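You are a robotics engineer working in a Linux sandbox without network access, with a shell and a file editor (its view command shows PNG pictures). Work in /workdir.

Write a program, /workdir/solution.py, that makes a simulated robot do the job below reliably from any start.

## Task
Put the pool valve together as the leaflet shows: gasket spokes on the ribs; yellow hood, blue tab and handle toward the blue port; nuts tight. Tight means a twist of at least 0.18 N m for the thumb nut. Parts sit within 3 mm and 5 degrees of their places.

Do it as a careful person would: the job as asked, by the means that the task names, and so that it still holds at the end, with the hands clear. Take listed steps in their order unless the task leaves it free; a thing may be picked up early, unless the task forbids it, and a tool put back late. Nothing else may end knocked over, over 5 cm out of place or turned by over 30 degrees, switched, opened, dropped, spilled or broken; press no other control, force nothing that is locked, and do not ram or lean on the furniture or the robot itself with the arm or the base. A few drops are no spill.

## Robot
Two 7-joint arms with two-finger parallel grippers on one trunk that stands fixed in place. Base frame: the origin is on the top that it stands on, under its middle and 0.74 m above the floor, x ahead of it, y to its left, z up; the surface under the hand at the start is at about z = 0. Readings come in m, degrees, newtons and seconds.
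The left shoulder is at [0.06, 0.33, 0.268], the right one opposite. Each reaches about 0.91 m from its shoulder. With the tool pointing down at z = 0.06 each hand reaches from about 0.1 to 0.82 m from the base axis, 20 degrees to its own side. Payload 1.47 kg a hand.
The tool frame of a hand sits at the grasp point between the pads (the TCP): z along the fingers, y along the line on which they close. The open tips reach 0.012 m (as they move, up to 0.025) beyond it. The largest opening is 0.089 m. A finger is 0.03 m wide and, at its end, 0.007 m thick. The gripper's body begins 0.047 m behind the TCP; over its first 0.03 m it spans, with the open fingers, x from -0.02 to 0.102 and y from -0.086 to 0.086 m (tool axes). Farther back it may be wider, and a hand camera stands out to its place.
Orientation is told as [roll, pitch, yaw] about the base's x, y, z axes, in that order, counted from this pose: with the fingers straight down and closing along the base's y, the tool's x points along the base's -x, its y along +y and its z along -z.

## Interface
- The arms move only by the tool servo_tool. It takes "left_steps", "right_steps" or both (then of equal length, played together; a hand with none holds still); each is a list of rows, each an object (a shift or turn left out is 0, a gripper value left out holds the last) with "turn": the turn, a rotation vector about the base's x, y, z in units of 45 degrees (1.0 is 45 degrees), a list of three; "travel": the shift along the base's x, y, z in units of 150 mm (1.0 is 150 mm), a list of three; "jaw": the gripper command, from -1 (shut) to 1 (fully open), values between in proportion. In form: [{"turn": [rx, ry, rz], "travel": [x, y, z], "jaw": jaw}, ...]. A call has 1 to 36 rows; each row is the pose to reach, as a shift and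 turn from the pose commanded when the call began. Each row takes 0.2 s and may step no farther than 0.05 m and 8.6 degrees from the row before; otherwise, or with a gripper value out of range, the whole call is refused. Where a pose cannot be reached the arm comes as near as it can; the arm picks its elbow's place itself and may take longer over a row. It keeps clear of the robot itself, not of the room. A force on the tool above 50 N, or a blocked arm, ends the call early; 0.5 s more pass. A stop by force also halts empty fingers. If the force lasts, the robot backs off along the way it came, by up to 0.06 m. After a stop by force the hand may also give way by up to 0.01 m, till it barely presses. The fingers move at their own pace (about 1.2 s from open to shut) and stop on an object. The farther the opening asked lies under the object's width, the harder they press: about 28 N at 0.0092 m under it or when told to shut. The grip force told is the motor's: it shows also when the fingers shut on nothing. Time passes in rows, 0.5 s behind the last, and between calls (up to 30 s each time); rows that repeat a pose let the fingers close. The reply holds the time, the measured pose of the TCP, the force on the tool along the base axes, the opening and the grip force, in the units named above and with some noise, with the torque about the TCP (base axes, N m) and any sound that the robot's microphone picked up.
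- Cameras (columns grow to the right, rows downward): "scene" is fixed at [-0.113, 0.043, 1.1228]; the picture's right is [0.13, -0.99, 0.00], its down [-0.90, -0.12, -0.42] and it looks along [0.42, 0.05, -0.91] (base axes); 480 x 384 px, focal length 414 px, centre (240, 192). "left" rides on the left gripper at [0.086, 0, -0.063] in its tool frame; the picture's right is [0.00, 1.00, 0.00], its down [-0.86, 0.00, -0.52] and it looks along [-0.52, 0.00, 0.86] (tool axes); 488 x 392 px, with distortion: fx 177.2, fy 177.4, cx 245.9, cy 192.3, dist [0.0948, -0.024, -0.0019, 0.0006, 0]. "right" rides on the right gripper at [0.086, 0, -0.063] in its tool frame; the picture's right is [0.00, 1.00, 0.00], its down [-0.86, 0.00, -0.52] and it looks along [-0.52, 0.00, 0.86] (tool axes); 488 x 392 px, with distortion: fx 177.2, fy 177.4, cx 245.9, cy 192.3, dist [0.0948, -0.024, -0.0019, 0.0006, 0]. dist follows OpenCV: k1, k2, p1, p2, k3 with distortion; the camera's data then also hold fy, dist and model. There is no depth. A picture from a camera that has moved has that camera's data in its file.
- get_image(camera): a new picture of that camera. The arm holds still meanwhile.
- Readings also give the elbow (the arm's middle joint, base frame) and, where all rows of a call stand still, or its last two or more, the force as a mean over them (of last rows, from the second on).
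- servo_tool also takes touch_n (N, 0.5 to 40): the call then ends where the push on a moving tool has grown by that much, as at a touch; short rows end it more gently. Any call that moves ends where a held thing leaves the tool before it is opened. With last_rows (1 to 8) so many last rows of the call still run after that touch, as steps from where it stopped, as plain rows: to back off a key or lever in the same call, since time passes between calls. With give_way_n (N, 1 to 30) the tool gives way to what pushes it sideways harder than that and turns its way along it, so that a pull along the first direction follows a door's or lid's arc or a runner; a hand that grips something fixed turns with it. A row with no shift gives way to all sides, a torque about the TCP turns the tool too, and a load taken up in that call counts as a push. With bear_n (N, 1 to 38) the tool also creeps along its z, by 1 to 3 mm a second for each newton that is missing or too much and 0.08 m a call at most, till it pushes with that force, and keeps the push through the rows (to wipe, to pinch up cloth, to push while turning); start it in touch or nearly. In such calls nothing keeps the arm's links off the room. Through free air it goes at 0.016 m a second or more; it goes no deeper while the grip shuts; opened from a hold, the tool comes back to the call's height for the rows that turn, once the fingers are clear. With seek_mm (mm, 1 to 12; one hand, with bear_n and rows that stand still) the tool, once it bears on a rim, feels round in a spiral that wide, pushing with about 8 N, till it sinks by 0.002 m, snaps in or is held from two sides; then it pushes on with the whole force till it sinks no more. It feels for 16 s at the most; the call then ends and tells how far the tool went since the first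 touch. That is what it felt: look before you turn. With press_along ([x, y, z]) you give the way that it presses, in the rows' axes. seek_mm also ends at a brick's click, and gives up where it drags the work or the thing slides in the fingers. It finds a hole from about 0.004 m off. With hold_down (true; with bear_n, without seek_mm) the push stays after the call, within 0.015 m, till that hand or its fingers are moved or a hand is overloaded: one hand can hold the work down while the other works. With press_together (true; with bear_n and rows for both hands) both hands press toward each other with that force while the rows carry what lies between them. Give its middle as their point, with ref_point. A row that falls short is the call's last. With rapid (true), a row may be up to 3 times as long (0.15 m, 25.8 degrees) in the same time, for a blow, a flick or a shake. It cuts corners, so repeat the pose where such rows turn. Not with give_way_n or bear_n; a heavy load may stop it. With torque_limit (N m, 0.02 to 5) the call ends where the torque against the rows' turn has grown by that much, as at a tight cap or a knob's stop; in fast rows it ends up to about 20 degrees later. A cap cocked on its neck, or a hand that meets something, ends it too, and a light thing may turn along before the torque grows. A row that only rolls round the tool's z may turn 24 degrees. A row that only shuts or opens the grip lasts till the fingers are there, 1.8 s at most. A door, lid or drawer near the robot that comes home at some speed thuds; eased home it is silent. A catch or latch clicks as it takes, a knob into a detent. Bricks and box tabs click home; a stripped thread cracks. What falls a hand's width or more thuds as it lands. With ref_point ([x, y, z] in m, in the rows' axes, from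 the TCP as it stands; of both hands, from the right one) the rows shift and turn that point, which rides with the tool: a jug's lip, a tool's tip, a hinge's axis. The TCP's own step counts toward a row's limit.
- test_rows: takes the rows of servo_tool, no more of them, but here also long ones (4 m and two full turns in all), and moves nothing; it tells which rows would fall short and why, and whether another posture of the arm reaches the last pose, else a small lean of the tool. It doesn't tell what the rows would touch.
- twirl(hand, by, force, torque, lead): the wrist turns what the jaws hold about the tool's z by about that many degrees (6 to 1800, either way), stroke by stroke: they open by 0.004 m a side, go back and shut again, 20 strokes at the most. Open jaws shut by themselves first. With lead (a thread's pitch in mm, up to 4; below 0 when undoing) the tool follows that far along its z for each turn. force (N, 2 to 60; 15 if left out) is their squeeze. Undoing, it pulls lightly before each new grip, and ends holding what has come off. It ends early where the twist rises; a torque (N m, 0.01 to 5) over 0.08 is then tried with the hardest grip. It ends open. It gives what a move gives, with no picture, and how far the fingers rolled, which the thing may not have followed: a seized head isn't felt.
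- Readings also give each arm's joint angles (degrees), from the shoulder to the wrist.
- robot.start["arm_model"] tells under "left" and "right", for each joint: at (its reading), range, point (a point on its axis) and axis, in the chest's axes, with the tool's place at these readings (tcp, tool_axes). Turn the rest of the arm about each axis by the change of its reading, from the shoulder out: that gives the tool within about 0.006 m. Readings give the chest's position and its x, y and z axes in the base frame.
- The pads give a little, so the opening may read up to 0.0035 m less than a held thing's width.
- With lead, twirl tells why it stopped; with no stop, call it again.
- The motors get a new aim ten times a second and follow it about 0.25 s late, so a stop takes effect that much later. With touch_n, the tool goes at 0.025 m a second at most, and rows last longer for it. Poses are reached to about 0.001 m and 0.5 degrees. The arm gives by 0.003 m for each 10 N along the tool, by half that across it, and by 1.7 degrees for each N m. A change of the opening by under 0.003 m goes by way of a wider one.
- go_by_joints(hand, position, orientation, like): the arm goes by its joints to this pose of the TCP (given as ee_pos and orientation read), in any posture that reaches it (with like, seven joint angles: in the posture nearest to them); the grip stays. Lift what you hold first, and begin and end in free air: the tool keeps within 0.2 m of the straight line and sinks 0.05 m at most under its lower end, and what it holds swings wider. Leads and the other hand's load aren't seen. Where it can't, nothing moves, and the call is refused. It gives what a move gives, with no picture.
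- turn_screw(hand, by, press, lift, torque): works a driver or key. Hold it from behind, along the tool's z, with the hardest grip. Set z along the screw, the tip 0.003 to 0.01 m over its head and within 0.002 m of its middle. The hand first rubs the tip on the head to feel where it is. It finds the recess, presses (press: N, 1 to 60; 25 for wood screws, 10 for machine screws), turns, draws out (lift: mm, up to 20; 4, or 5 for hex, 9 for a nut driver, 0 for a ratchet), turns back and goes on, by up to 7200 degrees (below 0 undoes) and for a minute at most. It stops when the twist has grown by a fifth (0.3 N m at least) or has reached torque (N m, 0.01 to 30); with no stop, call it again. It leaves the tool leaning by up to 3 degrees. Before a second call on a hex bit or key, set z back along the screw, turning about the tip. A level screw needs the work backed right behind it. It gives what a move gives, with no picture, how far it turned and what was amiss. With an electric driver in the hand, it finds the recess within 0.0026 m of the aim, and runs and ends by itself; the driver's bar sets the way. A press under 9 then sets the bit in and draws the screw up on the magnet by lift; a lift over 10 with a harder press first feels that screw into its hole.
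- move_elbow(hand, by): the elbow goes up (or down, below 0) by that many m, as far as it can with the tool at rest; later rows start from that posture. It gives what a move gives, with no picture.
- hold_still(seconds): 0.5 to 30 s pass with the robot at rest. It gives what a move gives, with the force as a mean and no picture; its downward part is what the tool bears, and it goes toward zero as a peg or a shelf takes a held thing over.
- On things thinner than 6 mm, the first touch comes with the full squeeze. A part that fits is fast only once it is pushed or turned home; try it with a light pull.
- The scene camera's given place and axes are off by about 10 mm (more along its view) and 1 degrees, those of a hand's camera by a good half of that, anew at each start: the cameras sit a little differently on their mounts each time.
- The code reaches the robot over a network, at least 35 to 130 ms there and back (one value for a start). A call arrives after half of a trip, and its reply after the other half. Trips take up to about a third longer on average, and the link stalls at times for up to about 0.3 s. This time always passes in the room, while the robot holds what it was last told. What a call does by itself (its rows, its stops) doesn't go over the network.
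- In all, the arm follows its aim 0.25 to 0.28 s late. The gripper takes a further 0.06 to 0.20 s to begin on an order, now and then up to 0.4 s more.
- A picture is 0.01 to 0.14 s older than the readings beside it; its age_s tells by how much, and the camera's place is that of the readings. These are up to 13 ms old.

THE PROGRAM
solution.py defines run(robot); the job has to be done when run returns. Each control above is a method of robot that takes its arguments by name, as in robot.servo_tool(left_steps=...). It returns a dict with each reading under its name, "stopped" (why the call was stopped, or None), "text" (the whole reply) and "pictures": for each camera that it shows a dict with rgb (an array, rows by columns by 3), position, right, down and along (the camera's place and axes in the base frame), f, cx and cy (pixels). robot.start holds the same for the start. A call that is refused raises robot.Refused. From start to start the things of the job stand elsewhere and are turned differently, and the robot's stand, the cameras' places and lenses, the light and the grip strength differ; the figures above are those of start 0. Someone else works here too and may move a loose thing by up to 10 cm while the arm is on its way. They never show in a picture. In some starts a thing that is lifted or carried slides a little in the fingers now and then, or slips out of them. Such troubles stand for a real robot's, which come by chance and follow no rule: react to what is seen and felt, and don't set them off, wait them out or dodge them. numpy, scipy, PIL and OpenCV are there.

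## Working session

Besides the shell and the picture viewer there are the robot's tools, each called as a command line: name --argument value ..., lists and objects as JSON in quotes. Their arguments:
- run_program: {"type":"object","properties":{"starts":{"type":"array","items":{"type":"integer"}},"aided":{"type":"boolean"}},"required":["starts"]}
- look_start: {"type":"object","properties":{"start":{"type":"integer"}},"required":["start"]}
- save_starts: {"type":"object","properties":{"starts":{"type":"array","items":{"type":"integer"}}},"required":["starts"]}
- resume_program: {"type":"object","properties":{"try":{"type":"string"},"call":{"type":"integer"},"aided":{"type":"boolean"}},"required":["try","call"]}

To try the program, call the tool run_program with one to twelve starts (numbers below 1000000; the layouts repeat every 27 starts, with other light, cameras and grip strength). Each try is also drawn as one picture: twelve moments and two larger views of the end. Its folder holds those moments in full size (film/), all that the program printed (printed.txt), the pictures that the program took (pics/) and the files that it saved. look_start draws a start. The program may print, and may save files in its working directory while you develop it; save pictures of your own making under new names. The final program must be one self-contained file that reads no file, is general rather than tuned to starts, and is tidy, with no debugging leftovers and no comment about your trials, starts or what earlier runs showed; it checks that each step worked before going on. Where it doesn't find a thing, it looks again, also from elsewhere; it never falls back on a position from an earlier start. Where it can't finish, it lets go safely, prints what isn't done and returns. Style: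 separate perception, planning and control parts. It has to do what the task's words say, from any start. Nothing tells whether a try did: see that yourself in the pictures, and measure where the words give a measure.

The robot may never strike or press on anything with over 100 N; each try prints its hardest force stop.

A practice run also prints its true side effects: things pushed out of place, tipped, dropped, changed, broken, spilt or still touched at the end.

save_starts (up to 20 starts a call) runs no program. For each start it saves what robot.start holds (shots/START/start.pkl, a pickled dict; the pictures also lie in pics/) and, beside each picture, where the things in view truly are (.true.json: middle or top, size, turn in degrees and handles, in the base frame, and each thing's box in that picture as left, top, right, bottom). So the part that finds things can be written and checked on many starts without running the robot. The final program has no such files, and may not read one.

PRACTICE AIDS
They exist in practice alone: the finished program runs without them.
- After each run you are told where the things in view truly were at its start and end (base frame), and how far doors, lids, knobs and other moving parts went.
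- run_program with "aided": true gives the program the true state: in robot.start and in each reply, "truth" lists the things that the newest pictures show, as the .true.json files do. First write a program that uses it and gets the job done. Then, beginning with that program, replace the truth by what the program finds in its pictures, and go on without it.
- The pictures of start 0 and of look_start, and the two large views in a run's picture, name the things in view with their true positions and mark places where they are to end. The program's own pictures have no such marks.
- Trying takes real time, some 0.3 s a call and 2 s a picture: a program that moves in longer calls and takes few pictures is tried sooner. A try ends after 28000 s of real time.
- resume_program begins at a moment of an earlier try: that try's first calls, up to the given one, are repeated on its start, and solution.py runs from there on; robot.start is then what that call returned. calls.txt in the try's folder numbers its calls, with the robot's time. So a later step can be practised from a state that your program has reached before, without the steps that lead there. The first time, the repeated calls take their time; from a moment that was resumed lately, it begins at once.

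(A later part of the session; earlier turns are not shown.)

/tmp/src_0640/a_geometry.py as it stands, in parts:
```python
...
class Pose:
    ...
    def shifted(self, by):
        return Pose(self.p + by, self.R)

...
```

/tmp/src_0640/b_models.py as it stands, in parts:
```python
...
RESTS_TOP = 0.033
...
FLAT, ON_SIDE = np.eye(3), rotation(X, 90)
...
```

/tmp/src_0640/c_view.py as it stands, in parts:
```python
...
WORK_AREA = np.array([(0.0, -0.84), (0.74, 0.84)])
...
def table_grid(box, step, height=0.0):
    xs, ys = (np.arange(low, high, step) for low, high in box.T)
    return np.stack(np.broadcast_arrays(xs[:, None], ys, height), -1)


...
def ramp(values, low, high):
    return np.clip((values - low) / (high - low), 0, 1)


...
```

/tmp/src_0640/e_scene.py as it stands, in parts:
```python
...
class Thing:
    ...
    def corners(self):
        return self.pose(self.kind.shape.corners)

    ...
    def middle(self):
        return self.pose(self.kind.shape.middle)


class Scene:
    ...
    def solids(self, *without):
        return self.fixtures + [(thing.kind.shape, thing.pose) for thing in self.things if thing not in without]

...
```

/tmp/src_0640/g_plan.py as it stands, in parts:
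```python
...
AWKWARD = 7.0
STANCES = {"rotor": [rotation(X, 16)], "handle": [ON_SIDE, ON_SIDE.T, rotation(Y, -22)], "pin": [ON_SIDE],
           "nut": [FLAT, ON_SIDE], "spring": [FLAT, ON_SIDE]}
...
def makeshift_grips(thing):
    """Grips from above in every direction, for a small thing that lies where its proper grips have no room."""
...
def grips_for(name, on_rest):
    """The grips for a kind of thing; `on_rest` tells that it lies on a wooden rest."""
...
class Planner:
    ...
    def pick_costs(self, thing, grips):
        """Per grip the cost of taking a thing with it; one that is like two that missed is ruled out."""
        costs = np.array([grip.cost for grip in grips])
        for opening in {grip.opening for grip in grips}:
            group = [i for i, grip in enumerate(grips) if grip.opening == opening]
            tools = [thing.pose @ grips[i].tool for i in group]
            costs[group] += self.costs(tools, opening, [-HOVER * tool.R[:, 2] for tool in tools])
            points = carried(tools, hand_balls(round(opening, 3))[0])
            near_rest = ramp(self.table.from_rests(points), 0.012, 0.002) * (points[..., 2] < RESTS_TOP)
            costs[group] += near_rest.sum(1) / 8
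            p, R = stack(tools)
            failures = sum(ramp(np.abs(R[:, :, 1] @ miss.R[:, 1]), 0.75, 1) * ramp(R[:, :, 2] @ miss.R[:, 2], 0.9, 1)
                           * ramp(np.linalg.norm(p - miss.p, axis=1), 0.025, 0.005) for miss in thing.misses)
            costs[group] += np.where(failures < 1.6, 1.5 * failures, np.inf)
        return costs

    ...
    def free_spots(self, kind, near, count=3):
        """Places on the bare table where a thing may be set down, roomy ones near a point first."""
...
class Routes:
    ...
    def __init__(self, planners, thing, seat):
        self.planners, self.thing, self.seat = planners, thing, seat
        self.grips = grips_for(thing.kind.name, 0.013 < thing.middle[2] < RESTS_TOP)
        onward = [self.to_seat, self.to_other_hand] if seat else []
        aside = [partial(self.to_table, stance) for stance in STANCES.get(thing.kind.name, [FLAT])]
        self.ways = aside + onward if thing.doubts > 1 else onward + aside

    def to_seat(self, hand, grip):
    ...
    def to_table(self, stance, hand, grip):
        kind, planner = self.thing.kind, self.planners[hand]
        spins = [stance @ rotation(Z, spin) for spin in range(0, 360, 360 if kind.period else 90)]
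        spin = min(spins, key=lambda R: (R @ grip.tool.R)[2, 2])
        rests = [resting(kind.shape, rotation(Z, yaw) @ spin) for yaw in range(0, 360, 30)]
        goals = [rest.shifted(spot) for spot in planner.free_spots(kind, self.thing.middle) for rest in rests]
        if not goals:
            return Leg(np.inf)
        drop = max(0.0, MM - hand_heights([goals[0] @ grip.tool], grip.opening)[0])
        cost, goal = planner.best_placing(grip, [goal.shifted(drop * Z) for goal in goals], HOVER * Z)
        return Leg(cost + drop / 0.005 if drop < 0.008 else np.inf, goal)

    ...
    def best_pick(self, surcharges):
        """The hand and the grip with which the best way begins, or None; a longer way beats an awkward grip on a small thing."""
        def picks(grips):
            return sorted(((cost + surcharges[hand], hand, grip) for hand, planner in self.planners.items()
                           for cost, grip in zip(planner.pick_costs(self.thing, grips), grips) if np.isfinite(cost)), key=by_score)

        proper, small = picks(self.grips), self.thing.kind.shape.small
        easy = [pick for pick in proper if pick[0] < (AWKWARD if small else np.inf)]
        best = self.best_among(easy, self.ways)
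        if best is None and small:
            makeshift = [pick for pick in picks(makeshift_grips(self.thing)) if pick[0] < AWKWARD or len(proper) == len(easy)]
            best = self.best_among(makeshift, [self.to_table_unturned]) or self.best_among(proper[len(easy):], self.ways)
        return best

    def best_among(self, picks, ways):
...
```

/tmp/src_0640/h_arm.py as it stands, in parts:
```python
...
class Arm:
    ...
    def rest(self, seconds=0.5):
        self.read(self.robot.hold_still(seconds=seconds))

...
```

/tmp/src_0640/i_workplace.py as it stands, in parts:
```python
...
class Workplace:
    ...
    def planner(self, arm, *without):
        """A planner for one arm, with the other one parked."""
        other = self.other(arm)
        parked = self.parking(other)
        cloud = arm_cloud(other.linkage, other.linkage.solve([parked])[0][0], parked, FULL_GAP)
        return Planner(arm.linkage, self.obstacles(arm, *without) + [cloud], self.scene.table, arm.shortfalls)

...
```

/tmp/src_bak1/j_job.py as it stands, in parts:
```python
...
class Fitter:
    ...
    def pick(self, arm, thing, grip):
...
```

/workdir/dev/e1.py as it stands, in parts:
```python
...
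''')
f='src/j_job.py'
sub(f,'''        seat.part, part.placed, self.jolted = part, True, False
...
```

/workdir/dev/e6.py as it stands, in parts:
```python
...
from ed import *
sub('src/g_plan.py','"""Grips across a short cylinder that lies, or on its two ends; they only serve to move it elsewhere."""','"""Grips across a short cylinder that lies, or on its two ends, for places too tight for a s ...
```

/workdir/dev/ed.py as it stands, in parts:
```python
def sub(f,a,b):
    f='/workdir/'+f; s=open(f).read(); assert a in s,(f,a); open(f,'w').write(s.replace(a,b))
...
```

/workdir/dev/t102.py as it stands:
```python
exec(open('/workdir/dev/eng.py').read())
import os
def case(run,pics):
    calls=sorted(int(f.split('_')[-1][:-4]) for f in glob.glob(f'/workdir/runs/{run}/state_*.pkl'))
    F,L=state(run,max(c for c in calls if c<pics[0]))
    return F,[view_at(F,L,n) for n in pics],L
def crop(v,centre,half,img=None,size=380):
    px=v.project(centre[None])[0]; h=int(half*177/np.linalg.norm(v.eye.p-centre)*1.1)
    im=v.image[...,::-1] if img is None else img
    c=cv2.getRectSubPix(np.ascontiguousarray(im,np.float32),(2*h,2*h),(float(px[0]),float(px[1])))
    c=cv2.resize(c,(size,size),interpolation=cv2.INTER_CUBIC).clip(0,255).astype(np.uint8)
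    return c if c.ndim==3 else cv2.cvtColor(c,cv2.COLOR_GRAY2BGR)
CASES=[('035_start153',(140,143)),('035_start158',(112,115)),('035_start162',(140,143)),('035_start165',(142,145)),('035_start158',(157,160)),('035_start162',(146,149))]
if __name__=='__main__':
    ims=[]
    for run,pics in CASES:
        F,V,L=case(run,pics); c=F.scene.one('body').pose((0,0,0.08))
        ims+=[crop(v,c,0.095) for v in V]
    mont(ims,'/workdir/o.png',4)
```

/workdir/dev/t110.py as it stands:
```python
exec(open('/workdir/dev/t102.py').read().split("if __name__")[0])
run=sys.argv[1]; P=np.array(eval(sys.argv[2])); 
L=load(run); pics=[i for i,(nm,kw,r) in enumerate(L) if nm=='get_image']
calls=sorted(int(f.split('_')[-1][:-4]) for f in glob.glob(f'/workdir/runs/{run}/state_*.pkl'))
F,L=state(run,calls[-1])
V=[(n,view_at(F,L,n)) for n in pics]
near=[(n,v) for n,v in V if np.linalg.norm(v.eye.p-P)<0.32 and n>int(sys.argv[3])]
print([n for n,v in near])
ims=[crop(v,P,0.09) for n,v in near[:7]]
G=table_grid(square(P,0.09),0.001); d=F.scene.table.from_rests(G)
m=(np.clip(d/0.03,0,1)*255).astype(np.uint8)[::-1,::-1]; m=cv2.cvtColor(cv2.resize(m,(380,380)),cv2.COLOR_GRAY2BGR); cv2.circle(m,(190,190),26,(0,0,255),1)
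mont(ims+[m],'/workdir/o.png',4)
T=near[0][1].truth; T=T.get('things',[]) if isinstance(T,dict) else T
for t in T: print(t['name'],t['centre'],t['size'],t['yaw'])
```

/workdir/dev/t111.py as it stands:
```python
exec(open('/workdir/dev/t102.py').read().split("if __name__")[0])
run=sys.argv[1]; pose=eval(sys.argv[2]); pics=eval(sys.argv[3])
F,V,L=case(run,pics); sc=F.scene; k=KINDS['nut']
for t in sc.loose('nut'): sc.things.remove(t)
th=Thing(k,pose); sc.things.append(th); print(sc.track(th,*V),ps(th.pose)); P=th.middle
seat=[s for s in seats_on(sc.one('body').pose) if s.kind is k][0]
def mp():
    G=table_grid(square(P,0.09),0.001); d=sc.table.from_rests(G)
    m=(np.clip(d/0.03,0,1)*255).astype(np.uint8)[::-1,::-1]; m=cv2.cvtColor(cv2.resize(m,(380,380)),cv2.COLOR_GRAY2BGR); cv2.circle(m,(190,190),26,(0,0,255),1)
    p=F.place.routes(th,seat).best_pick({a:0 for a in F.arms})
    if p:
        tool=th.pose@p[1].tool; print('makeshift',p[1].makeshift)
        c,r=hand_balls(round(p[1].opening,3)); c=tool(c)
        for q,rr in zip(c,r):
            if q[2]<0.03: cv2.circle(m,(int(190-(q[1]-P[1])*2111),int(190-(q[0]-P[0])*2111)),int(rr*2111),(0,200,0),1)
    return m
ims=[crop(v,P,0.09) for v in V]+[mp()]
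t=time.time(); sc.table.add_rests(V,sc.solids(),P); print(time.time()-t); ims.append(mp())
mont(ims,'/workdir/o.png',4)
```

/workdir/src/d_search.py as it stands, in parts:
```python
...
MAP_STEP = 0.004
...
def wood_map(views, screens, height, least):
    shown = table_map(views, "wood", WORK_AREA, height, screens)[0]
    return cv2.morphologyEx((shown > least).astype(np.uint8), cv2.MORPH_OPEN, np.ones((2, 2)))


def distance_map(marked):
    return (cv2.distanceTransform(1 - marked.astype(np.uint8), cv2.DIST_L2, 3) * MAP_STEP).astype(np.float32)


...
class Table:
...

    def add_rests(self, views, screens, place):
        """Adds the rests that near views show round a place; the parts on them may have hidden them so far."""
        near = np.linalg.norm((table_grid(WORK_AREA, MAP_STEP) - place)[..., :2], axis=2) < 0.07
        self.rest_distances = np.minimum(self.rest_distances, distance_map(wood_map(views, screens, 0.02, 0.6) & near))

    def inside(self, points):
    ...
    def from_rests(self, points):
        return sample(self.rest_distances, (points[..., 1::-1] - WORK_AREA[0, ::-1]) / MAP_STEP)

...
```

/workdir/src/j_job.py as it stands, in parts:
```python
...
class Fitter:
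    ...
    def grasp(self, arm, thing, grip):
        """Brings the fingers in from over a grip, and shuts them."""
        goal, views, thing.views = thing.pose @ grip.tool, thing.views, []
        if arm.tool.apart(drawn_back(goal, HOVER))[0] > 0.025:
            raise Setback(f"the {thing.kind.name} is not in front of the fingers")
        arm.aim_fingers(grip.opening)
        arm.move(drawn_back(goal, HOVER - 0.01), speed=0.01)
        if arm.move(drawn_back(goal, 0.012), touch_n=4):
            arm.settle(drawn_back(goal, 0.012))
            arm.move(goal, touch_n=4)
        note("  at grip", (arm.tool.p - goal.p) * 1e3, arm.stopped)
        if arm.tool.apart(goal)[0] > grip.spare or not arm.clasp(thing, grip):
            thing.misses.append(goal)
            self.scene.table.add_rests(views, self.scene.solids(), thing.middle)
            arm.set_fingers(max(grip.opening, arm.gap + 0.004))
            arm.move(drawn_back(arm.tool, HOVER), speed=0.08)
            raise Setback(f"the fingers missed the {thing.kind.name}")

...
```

View /workdir/o.png

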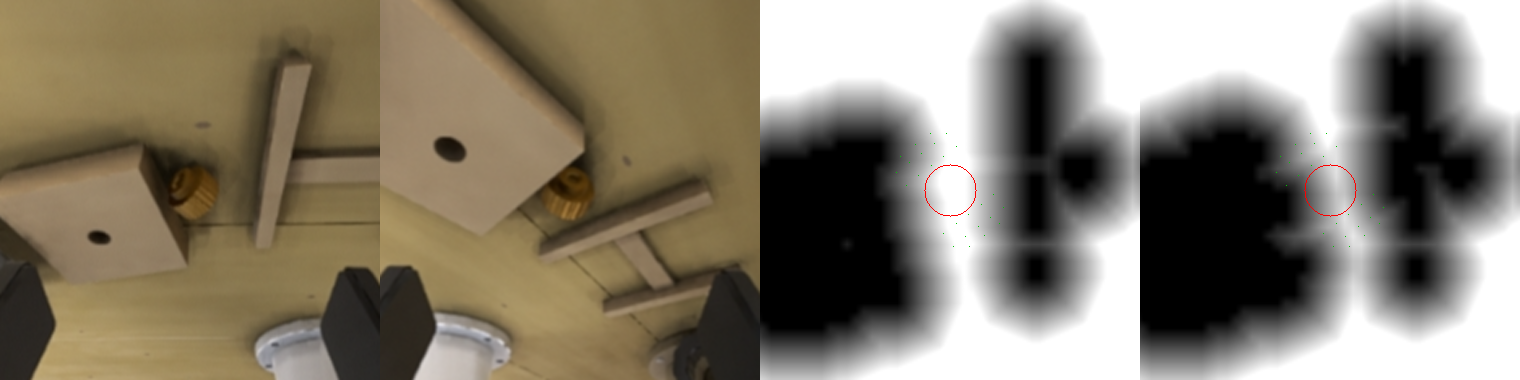

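```bash
cd /workdir && cat > /tmp/e2.py <<'EOF'
import sys; sys.path.append('dev')
from ed import sub
sub('src/g_plan.py','''        """Per grip the cost of taking a thing with it; one that is like two that missed is ruled out."""
        costs = np.array([grip.cost for grip in grips])
''','''        """Per grip the cost of taking a thing with it; one that is like two that missed is ruled out.

        Once a small thing on the table has been missed, fingers over a rest count heavily.
        """
        costs = np.array([grip.cost for grip in grips])
        wary = bool(thing.misses) and thing.kind.shape.small and thing.corners[:, 2].min() < 0.004
''')
sub('src/g_plan.py','''            near_rest = ramp(self.table.from_rests(points), 0.012, 0.002) * (points[..., 2] < RESTS_TOP)
            costs[group] += near_rest.sum(1) / 8
''','''            from_rests = np.where(points[..., 2] < RESTS_TOP, self.table.from_rests(points), np.inf)
            costs[group] += ramp(from_rests, 0.012, 0.002).sum(1) / 8 + 6 * wary * ramp(from_rests.min(1), 0.007, 0.0)
''')
sub('src/g_plan.py','''            makeshift = [pick for pick in picks(makeshift_grips(self.thing)) if pick[0] < AWKWARD or len(proper) == len(easy)]
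            best = self.best_among(makeshift, [self.to_table_unturned]) or self.best_among(proper[len(easy):], self.ways)
''','''            awkward = proper[len(easy):]
            makeshift = [pick for pick in picks(makeshift_grips(self.thing)) if not awkward or pick[0] < awkward[0][0]]
            best = self.best_among(makeshift, [self.to_table_unturned]) or self.best_among(awkward, self.ways)
''')
EOF
python3 /tmp/e2.py; grep -n -A3 "^def ramp" src/a_geometry.py; sed -i 's/^t=time.time(); sc.table.add_rests/th.misses.append(Pose()); t=time.time(); sc.table.add_rests/; s/int(rr\*2111),(0,200,0),1)/3,(0,200,0),-1)/' dev/t111.py;  OPENBLAS_NUM_THREADS=1 python3 dev/t111.py 037_start181 "Pose((0.2918,0.4518,0.012),rotation(Z,-50)@ON_SIDE)" "(244,247)"; grep -n -E "choose|SETBACK|FAULT|find|clasp|at grip|track" runs/037_start188/notes.txt | cut -c1-170 | tail -62 | head -44
```

```text
  track nut 0.4913 (292.6 452.2 12.4 y-52.4 t89.9) 2
0.49132418533352396 (292.6 452.2 12.6 y-52.4 t89.9)
choose nut (292.6 452.2 12.6 y-52.4 t89.9) table 3.455 left (285.9 447.0 29.7 y-52.4 t179.9)
makeshift False
0.04836893081665039
choose nut (292.6 452.2 12.6 y-52.4 t89.9) table 6.513 left (285.9 447.0 29.7 y-52.4 t179.9)
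makeshift False
236: 512.0   clasp nut 0.026 0.0252 [0.12 0.03 0.11] 
251: 535.3   at grip [-0.0771 -0.6888 -0.3703] None 
252: 536.6   clasp nut 0.0251 0.0252 [ 0.31 -0.03  0.13] 
254: 545.4 FAULT drop nut (457.4 -118.3 207.3 y16.1 t77.3) 0.2984 | err [-3.5  4.  -1.8] true y17 t79
255: 546.5 SETBACK let go on purpose 
260: 555.3 find nut [ 0.4605 -0.126   0.2092] 0.8304 (424.5 -167.1 16.9 y0.3 t179.4) | err [ 0.5 -0.2 -0.6] true y-86 t180
261: 555.3 choose nut (424.5 -167.1 17.1 y180.0 t179.4) to_other_hand 8.919 left (413.2 -167.0 29.7 y0.5 t135.3) | err [ 0.5 -0.2 -0.4] true y-86 t180
267: 586.6   track nut 0.829 (424.5 -167.6 16.8 y3.4 t179.2) 2 | err [ 0.6 -0.7 -0.7] true y-86 t180
269: 594.3   at grip [ 0.8375  0.0647 -0.8398] None 
270: 595.6   clasp nut 0.0262 0.0252 [-0.11  0.61  0.4 ] 
285: 617.0   at grip [-0.2173 -0.4365 -0.7482] None 
286: 618.7   clasp nut 0.0251 0.0252 [0.88 0.4  1.11] 
288: 626.9 FAULT drop nut (456.3 -116.8 206.0 y50.1 t75.7) 0.3204 | err [-3.3  2.7 -1.9] true y15 t79
289: 628.0 SETBACK let go on purpose 
294: 636.6 find nut [ 0.4597 -0.1243  0.2081] 0.091 (580.7 -311.5 12.6 y-72.6 t90.1) | err [-147.4 -178.     0.6] true y-20 t90
300: 651.4 find nut [ 0.3399  0.0999 -0.    ] 0.3442 (446.6 200.6 12.0 y-68.9 t89.2) | err [ 45.6 150.6 -95.9] true y-151 t0
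305: 668.3   track nut 0.4253 (467.7 190.5 12.8 y22.6 t90.8) 1 | err [ 77.9 135.7 -95.3] true y-151 t0
311: 686.7 find nut [ 0.45  -0.134  0.   ] 0.1054 (554.2 -317.2 12.6 y92.9 t90.0) | err [-157.3 -180.7    0.6] true y-20 t90
317: 700.7 find nut [0.45  0.096 0.   ] 0.3032 (461.9 179.4 12.5 y48.9 t91.6) | err [ 75.3 126.8 -95.8] true y-151 t0
322: 715.6   track nut 0.3372 (467.5 186.5 12.8 y24.4 t90.3) 2 | err [ 78.  131.8 -95.3] true y-151 t0
328: 732.7 find nut [ 0.45  -0.364  0.   ] 0.2148 (295.5 -387.2 12.6 y-126.1 t89.9) | err [ 35.6 -40.2   3.6] true y153 t0
333: 742.1   track nut 0.2714 (173.8 -505.7 12.6 y-2.8 t90.2) 1 | err [ -79.6 -172.2    3.6] true y153 t0
338: 752.4 find nut [ 0.2   -0.134  0.   ] 0.05593 (281.1 20.1 5.3 y121.9 t50.6) | err [-106.3  -23.4  -97.3] true y-151 t0
344: 767.7 find nut [0.2   0.096 0.   ] 0.1727 (103.2 -100.2 12.6 y-94.6 t89.9) | err [-158.3  242.5    3.6] true y153 t0
350: 780.1 find nut [ 0.2   -0.364  0.   ] 0.1251 (31.0 -451.3 12.6 y-167.4 t90.1) | err [-223.8 -101.1    3.6] true y153 t0
356: 793.6 find nut [0.45  0.326 0.   ] 0.3346 (474.7 175.5 12.6 y-125.0 t90.0) | err [ 74.8 133.4 -95.4] true y-151 t0
361: 808.9   track nut 0.4041 (477.3 173.0 12.9 y-141.8 t88.8) 2 | err [ 79.  132.7 -94.9] true y-151 t0
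366: 822.6 find nut [0.2   0.326 0.   ] 0.1112 (171.8 473.3 12.3 y120.9 t91.7) | err [-107.9  324.6  -95.9] true y157 t0
371: 832.7 find nut [0.45  0.556 0.   ] 0.1664 (250.0 514.1 45.6 y-83.0 t90.3) | err [-45.4 360.  -62.4] true y157 t0
376: 842.7 find nut [0.2   0.556 0.   ] 0.2093 (42.3 704.2 0.1 y0.0 t0.0) | err [-244.7  551.2  -99.4] true y157 t0
381: 856.3 find nut [0.3488 0.0999 0.0528] 0.3238 (447.8 201.3 11.9 y-66.5 t90.7) | err [ 47.  150.9 -96.2] true y-151 t0
386: 879.6   track nut 0.4237 (478.9 174.1 12.6 y-122.5 t91.6) 1 | err [ 78.7 131.7 -95.6] true y-151 t0
387: 879.6 choose nut (252.6 -341.2 0.7 y0.0 t0.4) to_seat 1.954 left (257.7 -336.9 33.2 y40.0 t164.6) | err [-0.4  0.9  0.2] true y153 t0
392: 894.6   track nut 0.8204 (253.1 -341.9 0.0 y-14.2 t0.1) 2 | err [ 0.   0.1 -0.5] true y153 t0
394: 904.1   at grip [ 0.41 -1.23  0.85] None 
395: 905.5   clasp nut 0.0244 0.0252 [ 0.06 -0.05  0.2 ] 
409: 921.7 choose handle (519.0 178.8 12.8 y162.0 t87.9) table 1.382 left (434.2 223.3 33.3 y-28.5 t177.3) | err [-1.2 -1.6  1. ] true y162 t90
414: 931.6   track handle 0.9829 (519.3 179.4 12.3 y161.4 t89.9) 2 | err [-0.9 -0.6 -0.6] true y162 t90
416: 940.8   at grip [0.0374 0.0614 0.8151] None 
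417: 942.2   clasp handle 0.0171 0.017 [-0.17  0.27  0.28] 
424: 953.5 choose nut (467.7 190.5 12.8 y22.6 t90.8) to_seat 5.902 right (474.9 173.2 33.7 y112.6 t151.2) | err [ 77.9  29.7 -95.3] true y77 t0
430: 967.1   track nut 0.1544 (462.6 186.4 13.1 y55.8 t88.5) 3 | err [ 76.7  28.6 -94.7] true y77 t0
431: 967.1 SETBACK the nut is not where it was seen 
437: 986.1 find nut [0.4709 0.1827 0.0127] 0 (358.9 342.7 0.0 y0.0 t0.0) | err [-34.1 189.7 -99.5] true y77 t0
```

View /workdir/o.png

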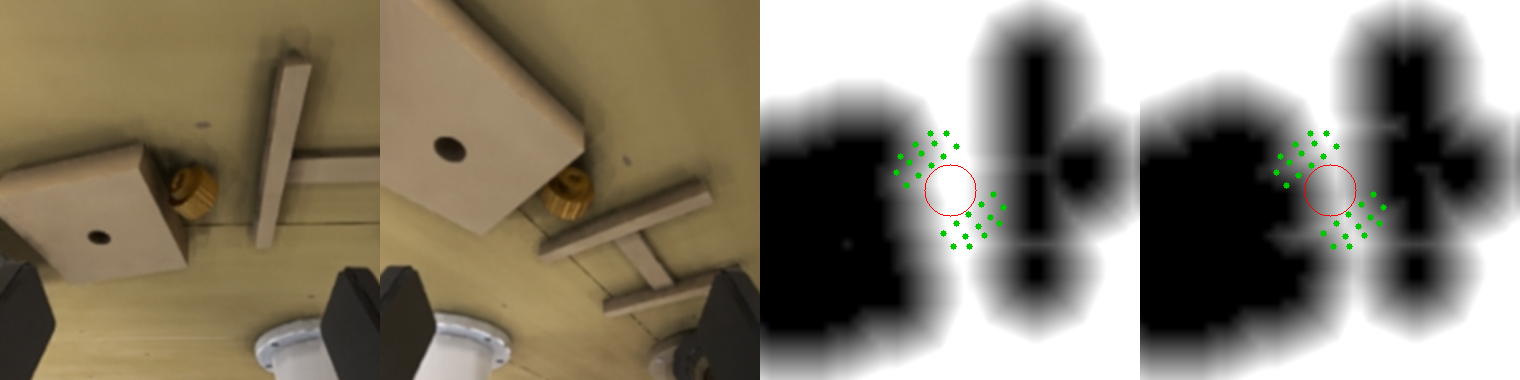

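```bash
cd /workdir && sed -i 's/^th.misses.append(Pose());/p=F.place.routes(th,seat).best_pick({a:0 for a in F.arms}); th.misses.append(th.pose@p[1].tool);/' dev/t111.py;  OPENBLAS_NUM_THREADS=1 python3 dev/t111.py 037_start181 "Pose((0.2918,0.4518,0.012),rotation(Z,-50)@ON_SIDE)" "(244,247)"; grep -n -E "choose|SETBACK|FAULT|find|clasp|at grip|track" runs/037_start188/notes.txt | cut -c1-170 | head -52 | tail -36
```

```text
  track nut 0.4913 (292.6 452.2 12.4 y-52.4 t89.9) 2
0.49132418533352396 (292.6 452.2 12.6 y-52.4 t89.9)
choose nut (292.6 452.2 12.6 y-52.4 t89.9) table 3.455 left (285.9 447.0 29.7 y-52.4 t179.9)
makeshift False
choose nut (292.6 452.2 12.6 y-52.4 t89.9) table 3.455 left (285.9 447.0 29.7 y-52.4 t179.9)
0.04868125915527344
choose nut (292.6 452.2 12.6 y-52.4 t89.9) to_table_unturned 3.075 left (284.3 442.0 30.6 y90.0 t180.0)
makeshift True
83: 181.6   at grip [ 0.54 -0.56 30.83] stopped in row 2 (right hand): the force on the tool changed by as much as was asked; the commanded pose now lies on the row's lin
84: 184.3 SETBACK the fingers missed the nut 
85: 187.1 choose nut (513.7 -67.0 17.4 y180.0 t178.1) to_table_unturned 4.703 right (523.7 -69.0 27.0 y170.0 t180.0) | err [-0.1 -0.2 -0.1] true y-35 t180
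90: 195.6   track nut 0.5277 (514.3 -66.7 -0.9 y0.8 t0.9) 2 | err [ 0.3  0.2 -1.4] true y-34 t180
91: 195.6 choose nut (514.3 -66.7 0.1 y-0.0 t0.9) to_seat 4.489 right (514.1 -67.1 29.6 y-10.0 t179.1) | err [ 0.3  0.2 -0.4] true y-34 t180
96: 208.1   track nut 0.5687 (514.5 -67.2 -1.3 y-0.7 t0.9) 4 | err [ 0.4 -0.2 -1.8] true y-34 t180
98: 216.8   at grip [ 0.44 -0.91 27.7 ] stopped in row 2 (right hand): the force on the tool changed by as much as was asked; the commanded pose now lies on the row's lin
99: 219.6 SETBACK the fingers missed the nut 
100: 222.3 choose nut (514.5 -67.2 0.1 y-0.0 t0.9) to_seat 4.67 right (514.1 -67.4 29.6 y80.0 t179.1) | err [ 0.4 -0.2 -0.4] true y-34 t180
105: 229.5   track nut 0.6639 (514.6 -67.1 17.0 y11.9 t179.7) 2 | err [ 0.6 -0.1 -0.5] true y-34 t180
106: 229.5 choose nut (514.6 -67.1 17.1 y180.0 t179.7) to_table_unturned 5.133 right (523.3 -62.1 27.0 y30.0 t180.0) | err [ 0.6 -0.1 -0.4] true y-34 t180
111: 238.6   track nut 0.654 (514.4 -66.8 17.3 y3.0 t177.8) 4 | err [ 0.7 -0.  -0.2] true y-34 t180
113: 245.2   at grip [-0.89  0.64 30.94] stopped in row 2 (right hand): the force on the tool changed by as much as was asked; the commanded pose now lies on the row's li
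114: 248.4 SETBACK the fingers missed the nut 
115: 251.1 choose nut (514.4 -66.8 17.5 y180.0 t177.8) to_table_unturned 5.582 right (514.8 -67.0 27.0 y80.0 t180.0) | err [ 0.7 -0.  -0. ] true y-34 t180
120: 258.7   track nut 0.6946 (514.6 -67.1 17.0 y7.9 t179.7) 2 | err [ 0.5 -0.2 -0.5] true y-34 t180
122: 264.3   at grip [ 0.51 -0.95 30.35] stopped in row 2 (right hand): the force on the tool changed by as much as was asked; the commanded pose now lies on the row's li
123: 267.4 SETBACK the fingers missed the nut 
124: 269.9 choose nut (514.6 -67.1 17.1 y180.0 t179.7) to_table_unturned 5.703 right (514.5 -67.2 27.0 y-50.0 t180.0) | err [ 0.5 -0.2 -0.4] true y-34 t180
129: 278.2   track nut 0.6528 (515.0 -67.3 16.6 y-20.5 t178.9) 2 | err [-0.2 -0.3 -0.9] true y-34 t180
131: 283.7   at grip [-0.01  0.48 30.34] stopped in row 2 (right hand): the force on the tool changed by as much as was asked; the commanded pose now lies on the row's li
132: 286.8 SETBACK the fingers missed the nut 
133: 289.5 choose nut (515.0 -67.3 17.2 y180.0 t178.9) to_table_unturned 5.736 right (524.7 -69.0 27.0 y170.0 t180.0) | err [-0.2 -0.3 -0.3] true y-34 t180
138: 300.2   track nut 0.5381 (515.3 -66.8 17.6 y7.9 t178.4) 2 | err [ 0.3 -0.   0.1] true y-34 t180
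140: 309.7   at grip [ 0.4421 -0.8509 -0.3639] None 
141: 310.9   clasp nut 0.0241 0.02513 [ 0.   -0.19 -0.11] 
149: 324.7 choose nut (369.0 -230.5 0.2 y-0.0 t1.3) to_seat 0.4544 left (368.4 -230.8 29.7 y-60.0 t178.7) | err [-0.2  0.4 -0.3] true y-162 t0
155: 338.0   track nut 0.8274 (368.4 -231.0 -0.3 y7.4 t0.6) 2 | err [-0.6  0.1 -0.8] true y-162 t0
157: 347.4   at grip [ 0.4352 -0.1207 -0.2582] None 
158: 348.8   clasp nut 0.0251 0.0252 [0.17 0.09 0.13] 
172: 365.5 choose nut (592.6 -171.8 0.1 y0.0 t1.0) to_seat 0.8757 right (590.3 -172.8 31.3 y20.0 t174.0) | err [-0.3 -1.8 -0.4] true y58 t0
178: 377.8   track nut 0.844 (592.9 -170.8 -0.6 y-8.5 t0.8) 2 | err [-0.  -0.7 -1.1] true y58 t0
180: 384.1   at grip [0.46 0.65 1.23] None 
181: 385.4   clasp nut 0.0258 0.0252 [-0.11 -0.14  0.  ] 
182: 390.6 FAULT drop nut (507.4 -4.7 180.0 y20.2 t19.9) 0.1875 | err [111.6 -51.2  80. ] true y-151 t0
183: 391.6 SETBACK let go on purpose 
```

View /workdir/o.png

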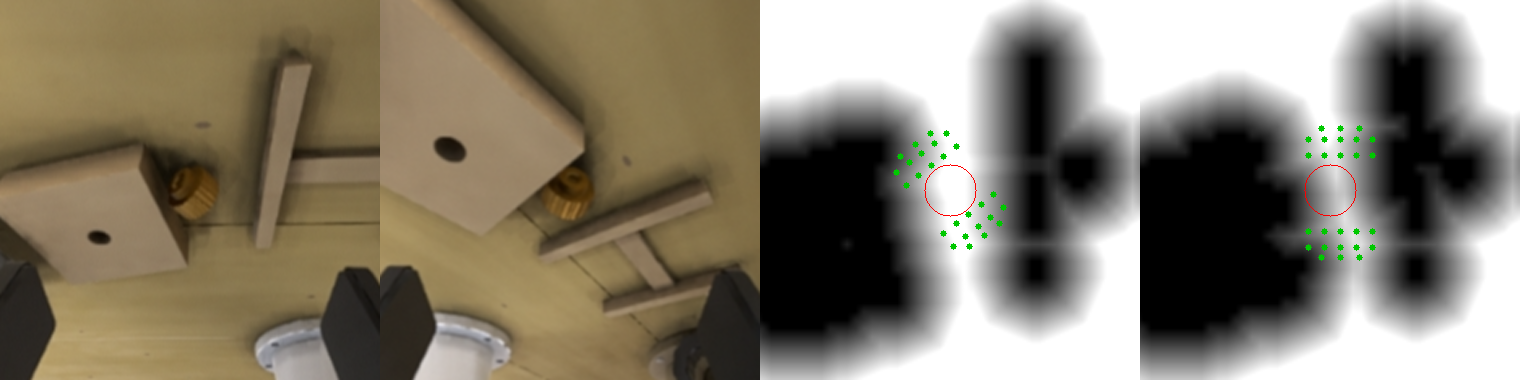

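```bash
cd /workdir && OPENBLAS_NUM_THREADS=1 python3 dev/t110.py 037_start188 "[0.514,-0.067,0.01]" 60 | head -1; cp o.png o1.png; cat > /tmp/e3.py <<'EOF'
import sys; sys.path.append('dev')
from ed import sub
sub('src/g_plan.py','''        self.planners, self.thing, self.seat = planners, thing, seat
        self.grips = grips_for(thing.kind.name, 0.013 < thing.middle[2] < RESTS_TOP)
        onward = [self.to_seat, self.to_other_hand] if seat else []
        aside = [partial(self.to_table, stance) for stance in STANCES.get(thing.kind.name, [FLAT])]
        self.ways = aside + onward if thing.doubts > 1 else onward + aside
''','''        self.planners, self.thing, self.seat, self.dead_ends = planners, thing, seat, []
        self.grips = grips_for(thing.kind.name, 0.013 < thing.middle[2] < RESTS_TOP)
        self.onward = [self.to_seat, self.to_other_hand] if seat else []
        aside = [partial(self.to_table, stance) for stance in STANCES.get(thing.kind.name, [FLAT])]
        self.ways = aside + self.onward if thing.doubts > 1 else self.onward + aside
''')
sub('src/g_plan.py','''        goals = [rest.shifted(spot) for spot in planner.free_spots(kind, self.thing.middle) for rest in rests]
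        if not goals:
''','''        goals = [rest.shifted(spot) for spot in planner.free_spots(kind, self.thing.middle, self.dead_ends) for rest in rests]
        if not goals:
''')
EOF
grep -n "def apart" -A4 src/a_geometry.py; grep -n "def resting" -A6 src/*.py; grep -n "def canonical" -A14 src/b_models.py
```

```text
[63, 66, 71, 74, 88, 91, 94, 97, 106, 109, 112, 115, 124, 127, 130, 133, 142, 145, 154, 157, 166, 169, 178, 185, 188, 200, 209, 212, 223, 226, 229, 232, 250, 253, 256, 259, 279, 282, 295, 298, 313, 316, 321, 325, 334, 337, 352, 355, 367, 374, 377, 381, 384, 387, 390, 406, 416, 434, 465, 474, 486, 494, 497, 515, 518, 524, 536, 539, 558, 579, 582, 599, 622]
69:    def apart(self, other):
70-        """How far another pose is from this one, in m and degrees."""
71-        return np.linalg.norm(other.p - self.p), np.linalg.norm(turn_between(self.R, other.R))
72-
73-    def shifted(self, by):
src/b_models.py:81:def resting(shape, R):
src/b_models.py-82-    """The pose in which a shape with this attitude touches z = 0 and has its middle over the origin."""
src/b_models.py-83-    x, y, _ = R @ shape.middle
src/b_models.py-84-    return Pose((-x, -y, -(shape.corners @ R[2]).min()), R)
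src/b_models.py-85-
src/b_models.py-86-
src/b_models.py-87-class Kind:
102:    def canonical(self, pose):
103-        """The same placement, no lower than the table; z is up where both ends are alike, x level where a round thing lies."""
104-        pose = pose.shifted(Z * max(0.0, -pose(self.shape.corners)[:, 2].min()))
105-        if self.name in ("gasket", "washer", "spring") and pose.tilt > 90:
106-            pose = pose @ Pose(2 * self.shape.middle[2] * Z, rotation(X, 180))
107-        if not self.period:
108-            axis = pose.R[:, 2]
109-            x = unit(np.cross(Z if abs(axis[2]) < 0.9 else Y, axis))
110-            pose = Pose(pose.p, np.c_[x, np.cross(axis, x), axis])
111-        return pose
112-
113-
114-FLAT, ON_SIDE = np.eye(3), rotation(X, 90)
115-KINDS = {kind.name: kind for kind in (
116-    Kind("body", BODY, "beige", 360, 15, mark="blue", sure=0.4),
```

View /workdir/o1.png

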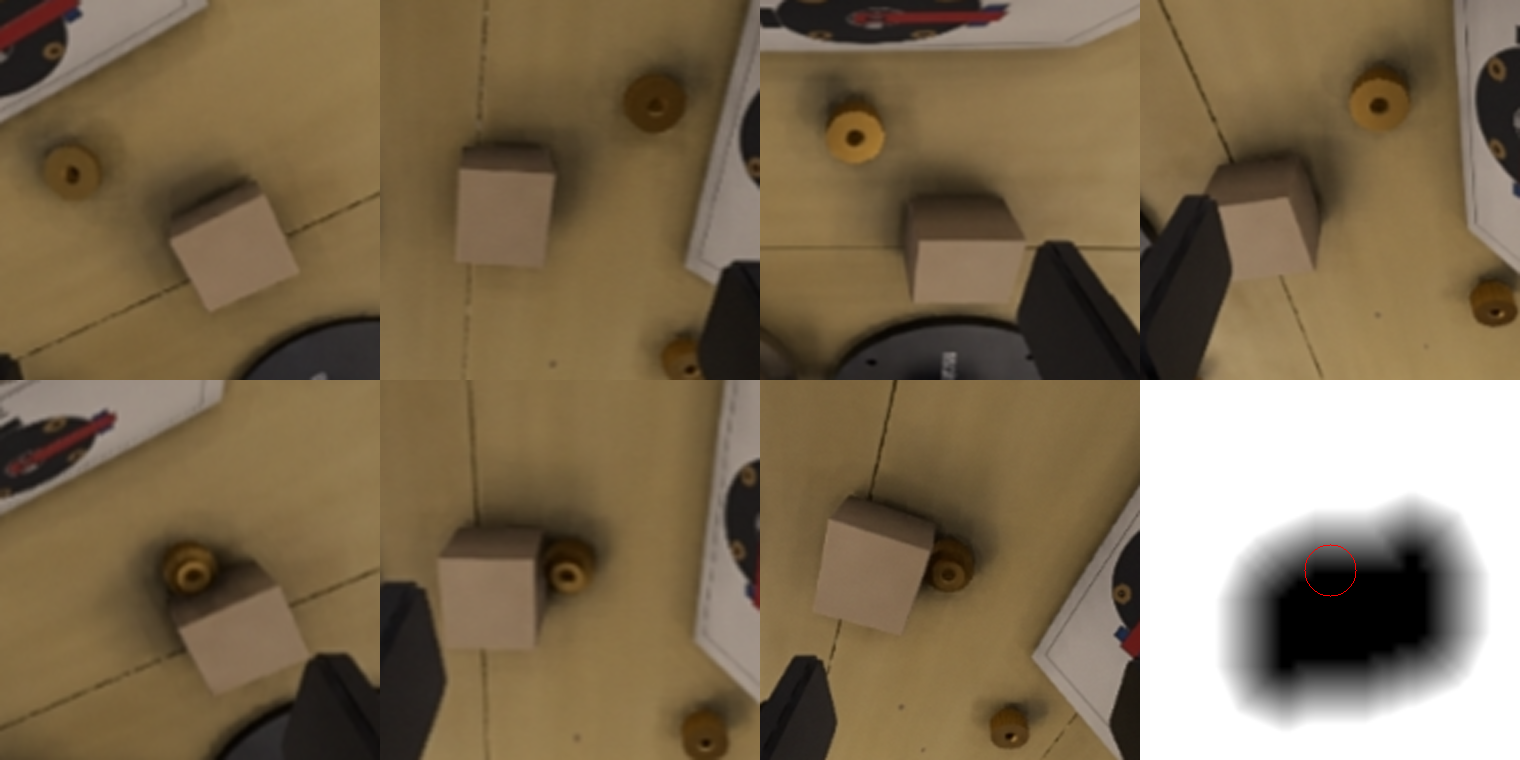

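```bash
cd /workdir && cat > /tmp/e4.py <<'EOF'
import sys; sys.path.append('dev')
from ed import sub
sub('src/d_search.py','''    def add_rests(self, views, screens, place):
        """Adds the rests that near views show round a place; the parts on them may have hidden them so far."""
        near = np.linalg.norm((table_grid(WORK_AREA, MAP_STEP) - place)[..., :2], axis=2) < 0.07
        self.rest_distances = np.minimum(self.rest_distances, distance_map(wood_map(views, screens, 0.02, 0.6) & near))
''','''    def redraw_rests(self, views, screens, place):
        """Maps the rests round a place anew from near views, at the height at which these agree best."""
        near = np.linalg.norm((table_grid(WORK_AREA, MAP_STEP) - place)[..., :2], axis=2) < 0.06
        wood = max((wood_map(views, screens, height, 0.65) & near for height in (0.012, 0.021, RESTS_TOP)), key=np.sum)
        self.rest_distances = distance_map(np.where(near, wood, self.rest_distances == 0))
''')
sub('src/j_job.py','''            self.scene.table.add_rests(views, self.scene.solids(), thing.middle)
''','''            if len(views) > 1:
                self.scene.table.redraw_rests(views, self.scene.solids(), thing.middle)
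''')
EOF
python3 /tmp/e4.py; sed -i 's/add_rests/redraw_rests/' dev/t111.py; export OPENBLAS_NUM_THREADS=1;  python3 dev/t111.py 037_start181 "Pose((0.2918,0.4518,0.012),rotation(Z,-50)@ON_SIDE)" "(244,247)"; cp o.png o1.png; python3 dev/t111.py 037_start188 "Pose((0.514,-0.067,0.017),rotation(X,180))" "(94,97)"; cp o.png o2.png; python3 dev/t111.py 037_start188 "Pose((0.514,-0.067,0.017),rotation(X,180))" "(106,109)"; python3 -c "
import cv2,numpy as np
cv2.imwrite('o.png',np.vstack([cv2.imread(f) for f in ('o1.png','o2.png','o.png')]))"
```

```text
  track nut 0.4913 (292.6 452.2 12.4 y-52.4 t89.9) 2
0.49132418533352396 (292.6 452.2 12.6 y-52.4 t89.9)
choose nut (292.6 452.2 12.6 y-52.4 t89.9) table 3.455 left (285.9 447.0 29.7 y-52.4 t179.9)
makeshift False
choose nut (292.6 452.2 12.6 y-52.4 t89.9) table 3.455 left (285.9 447.0 29.7 y-52.4 t179.9)
0.10012030601501465
choose nut (292.6 452.2 12.6 y-52.4 t89.9) table 5.877 left (290.2 441.5 33.8 y-52.4 t152.0)
makeshift False
  track nut 0.6796 (513.7 -67.0 17.0 y4.0 t178.1) 2
0.67964061921754 (513.7 -67.0 17.4 y180.0 t178.1)
choose nut (513.7 -67.0 17.4 y180.0 t178.1) to_table_unturned 3.661 right (522.6 -62.3 27.0 y30.0 t180.0)
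makeshift True
choose nut (513.7 -67.0 17.4 y180.0 t178.1) to_table_unturned 3.661 right (522.6 -62.3 27.0 y30.0 t180.0)
0.08995366096496582
choose nut (513.7 -67.0 17.4 y180.0 t178.1) to_table_unturned 5.422 left (523.9 -67.3 27.0 y180.0 t180.0)
makeshift True
  track nut 0.7682 (592.2 -169.5 0.2 y3.5 t0.7) 2
0.7681594485411705 (592.2 -169.5 0.2 y0.0 t0.7)
choose nut (592.2 -169.5 0.2 y0.0 t0.7) to_seat 0.3187 right (592.3 -169.9 29.7 y20.0 t179.3)
makeshift False
choose nut (592.2 -169.5 0.2 y0.0 t0.7) to_seat 0.3187 right (592.3 -169.9 29.7 y20.0 t179.3)
0.08536767959594727
choose nut (592.2 -169.5 0.2 y0.0 t0.7) to_seat 0.3612 right (592.3 -169.9 29.7 y-30.0 t179.3)
makeshift False
```

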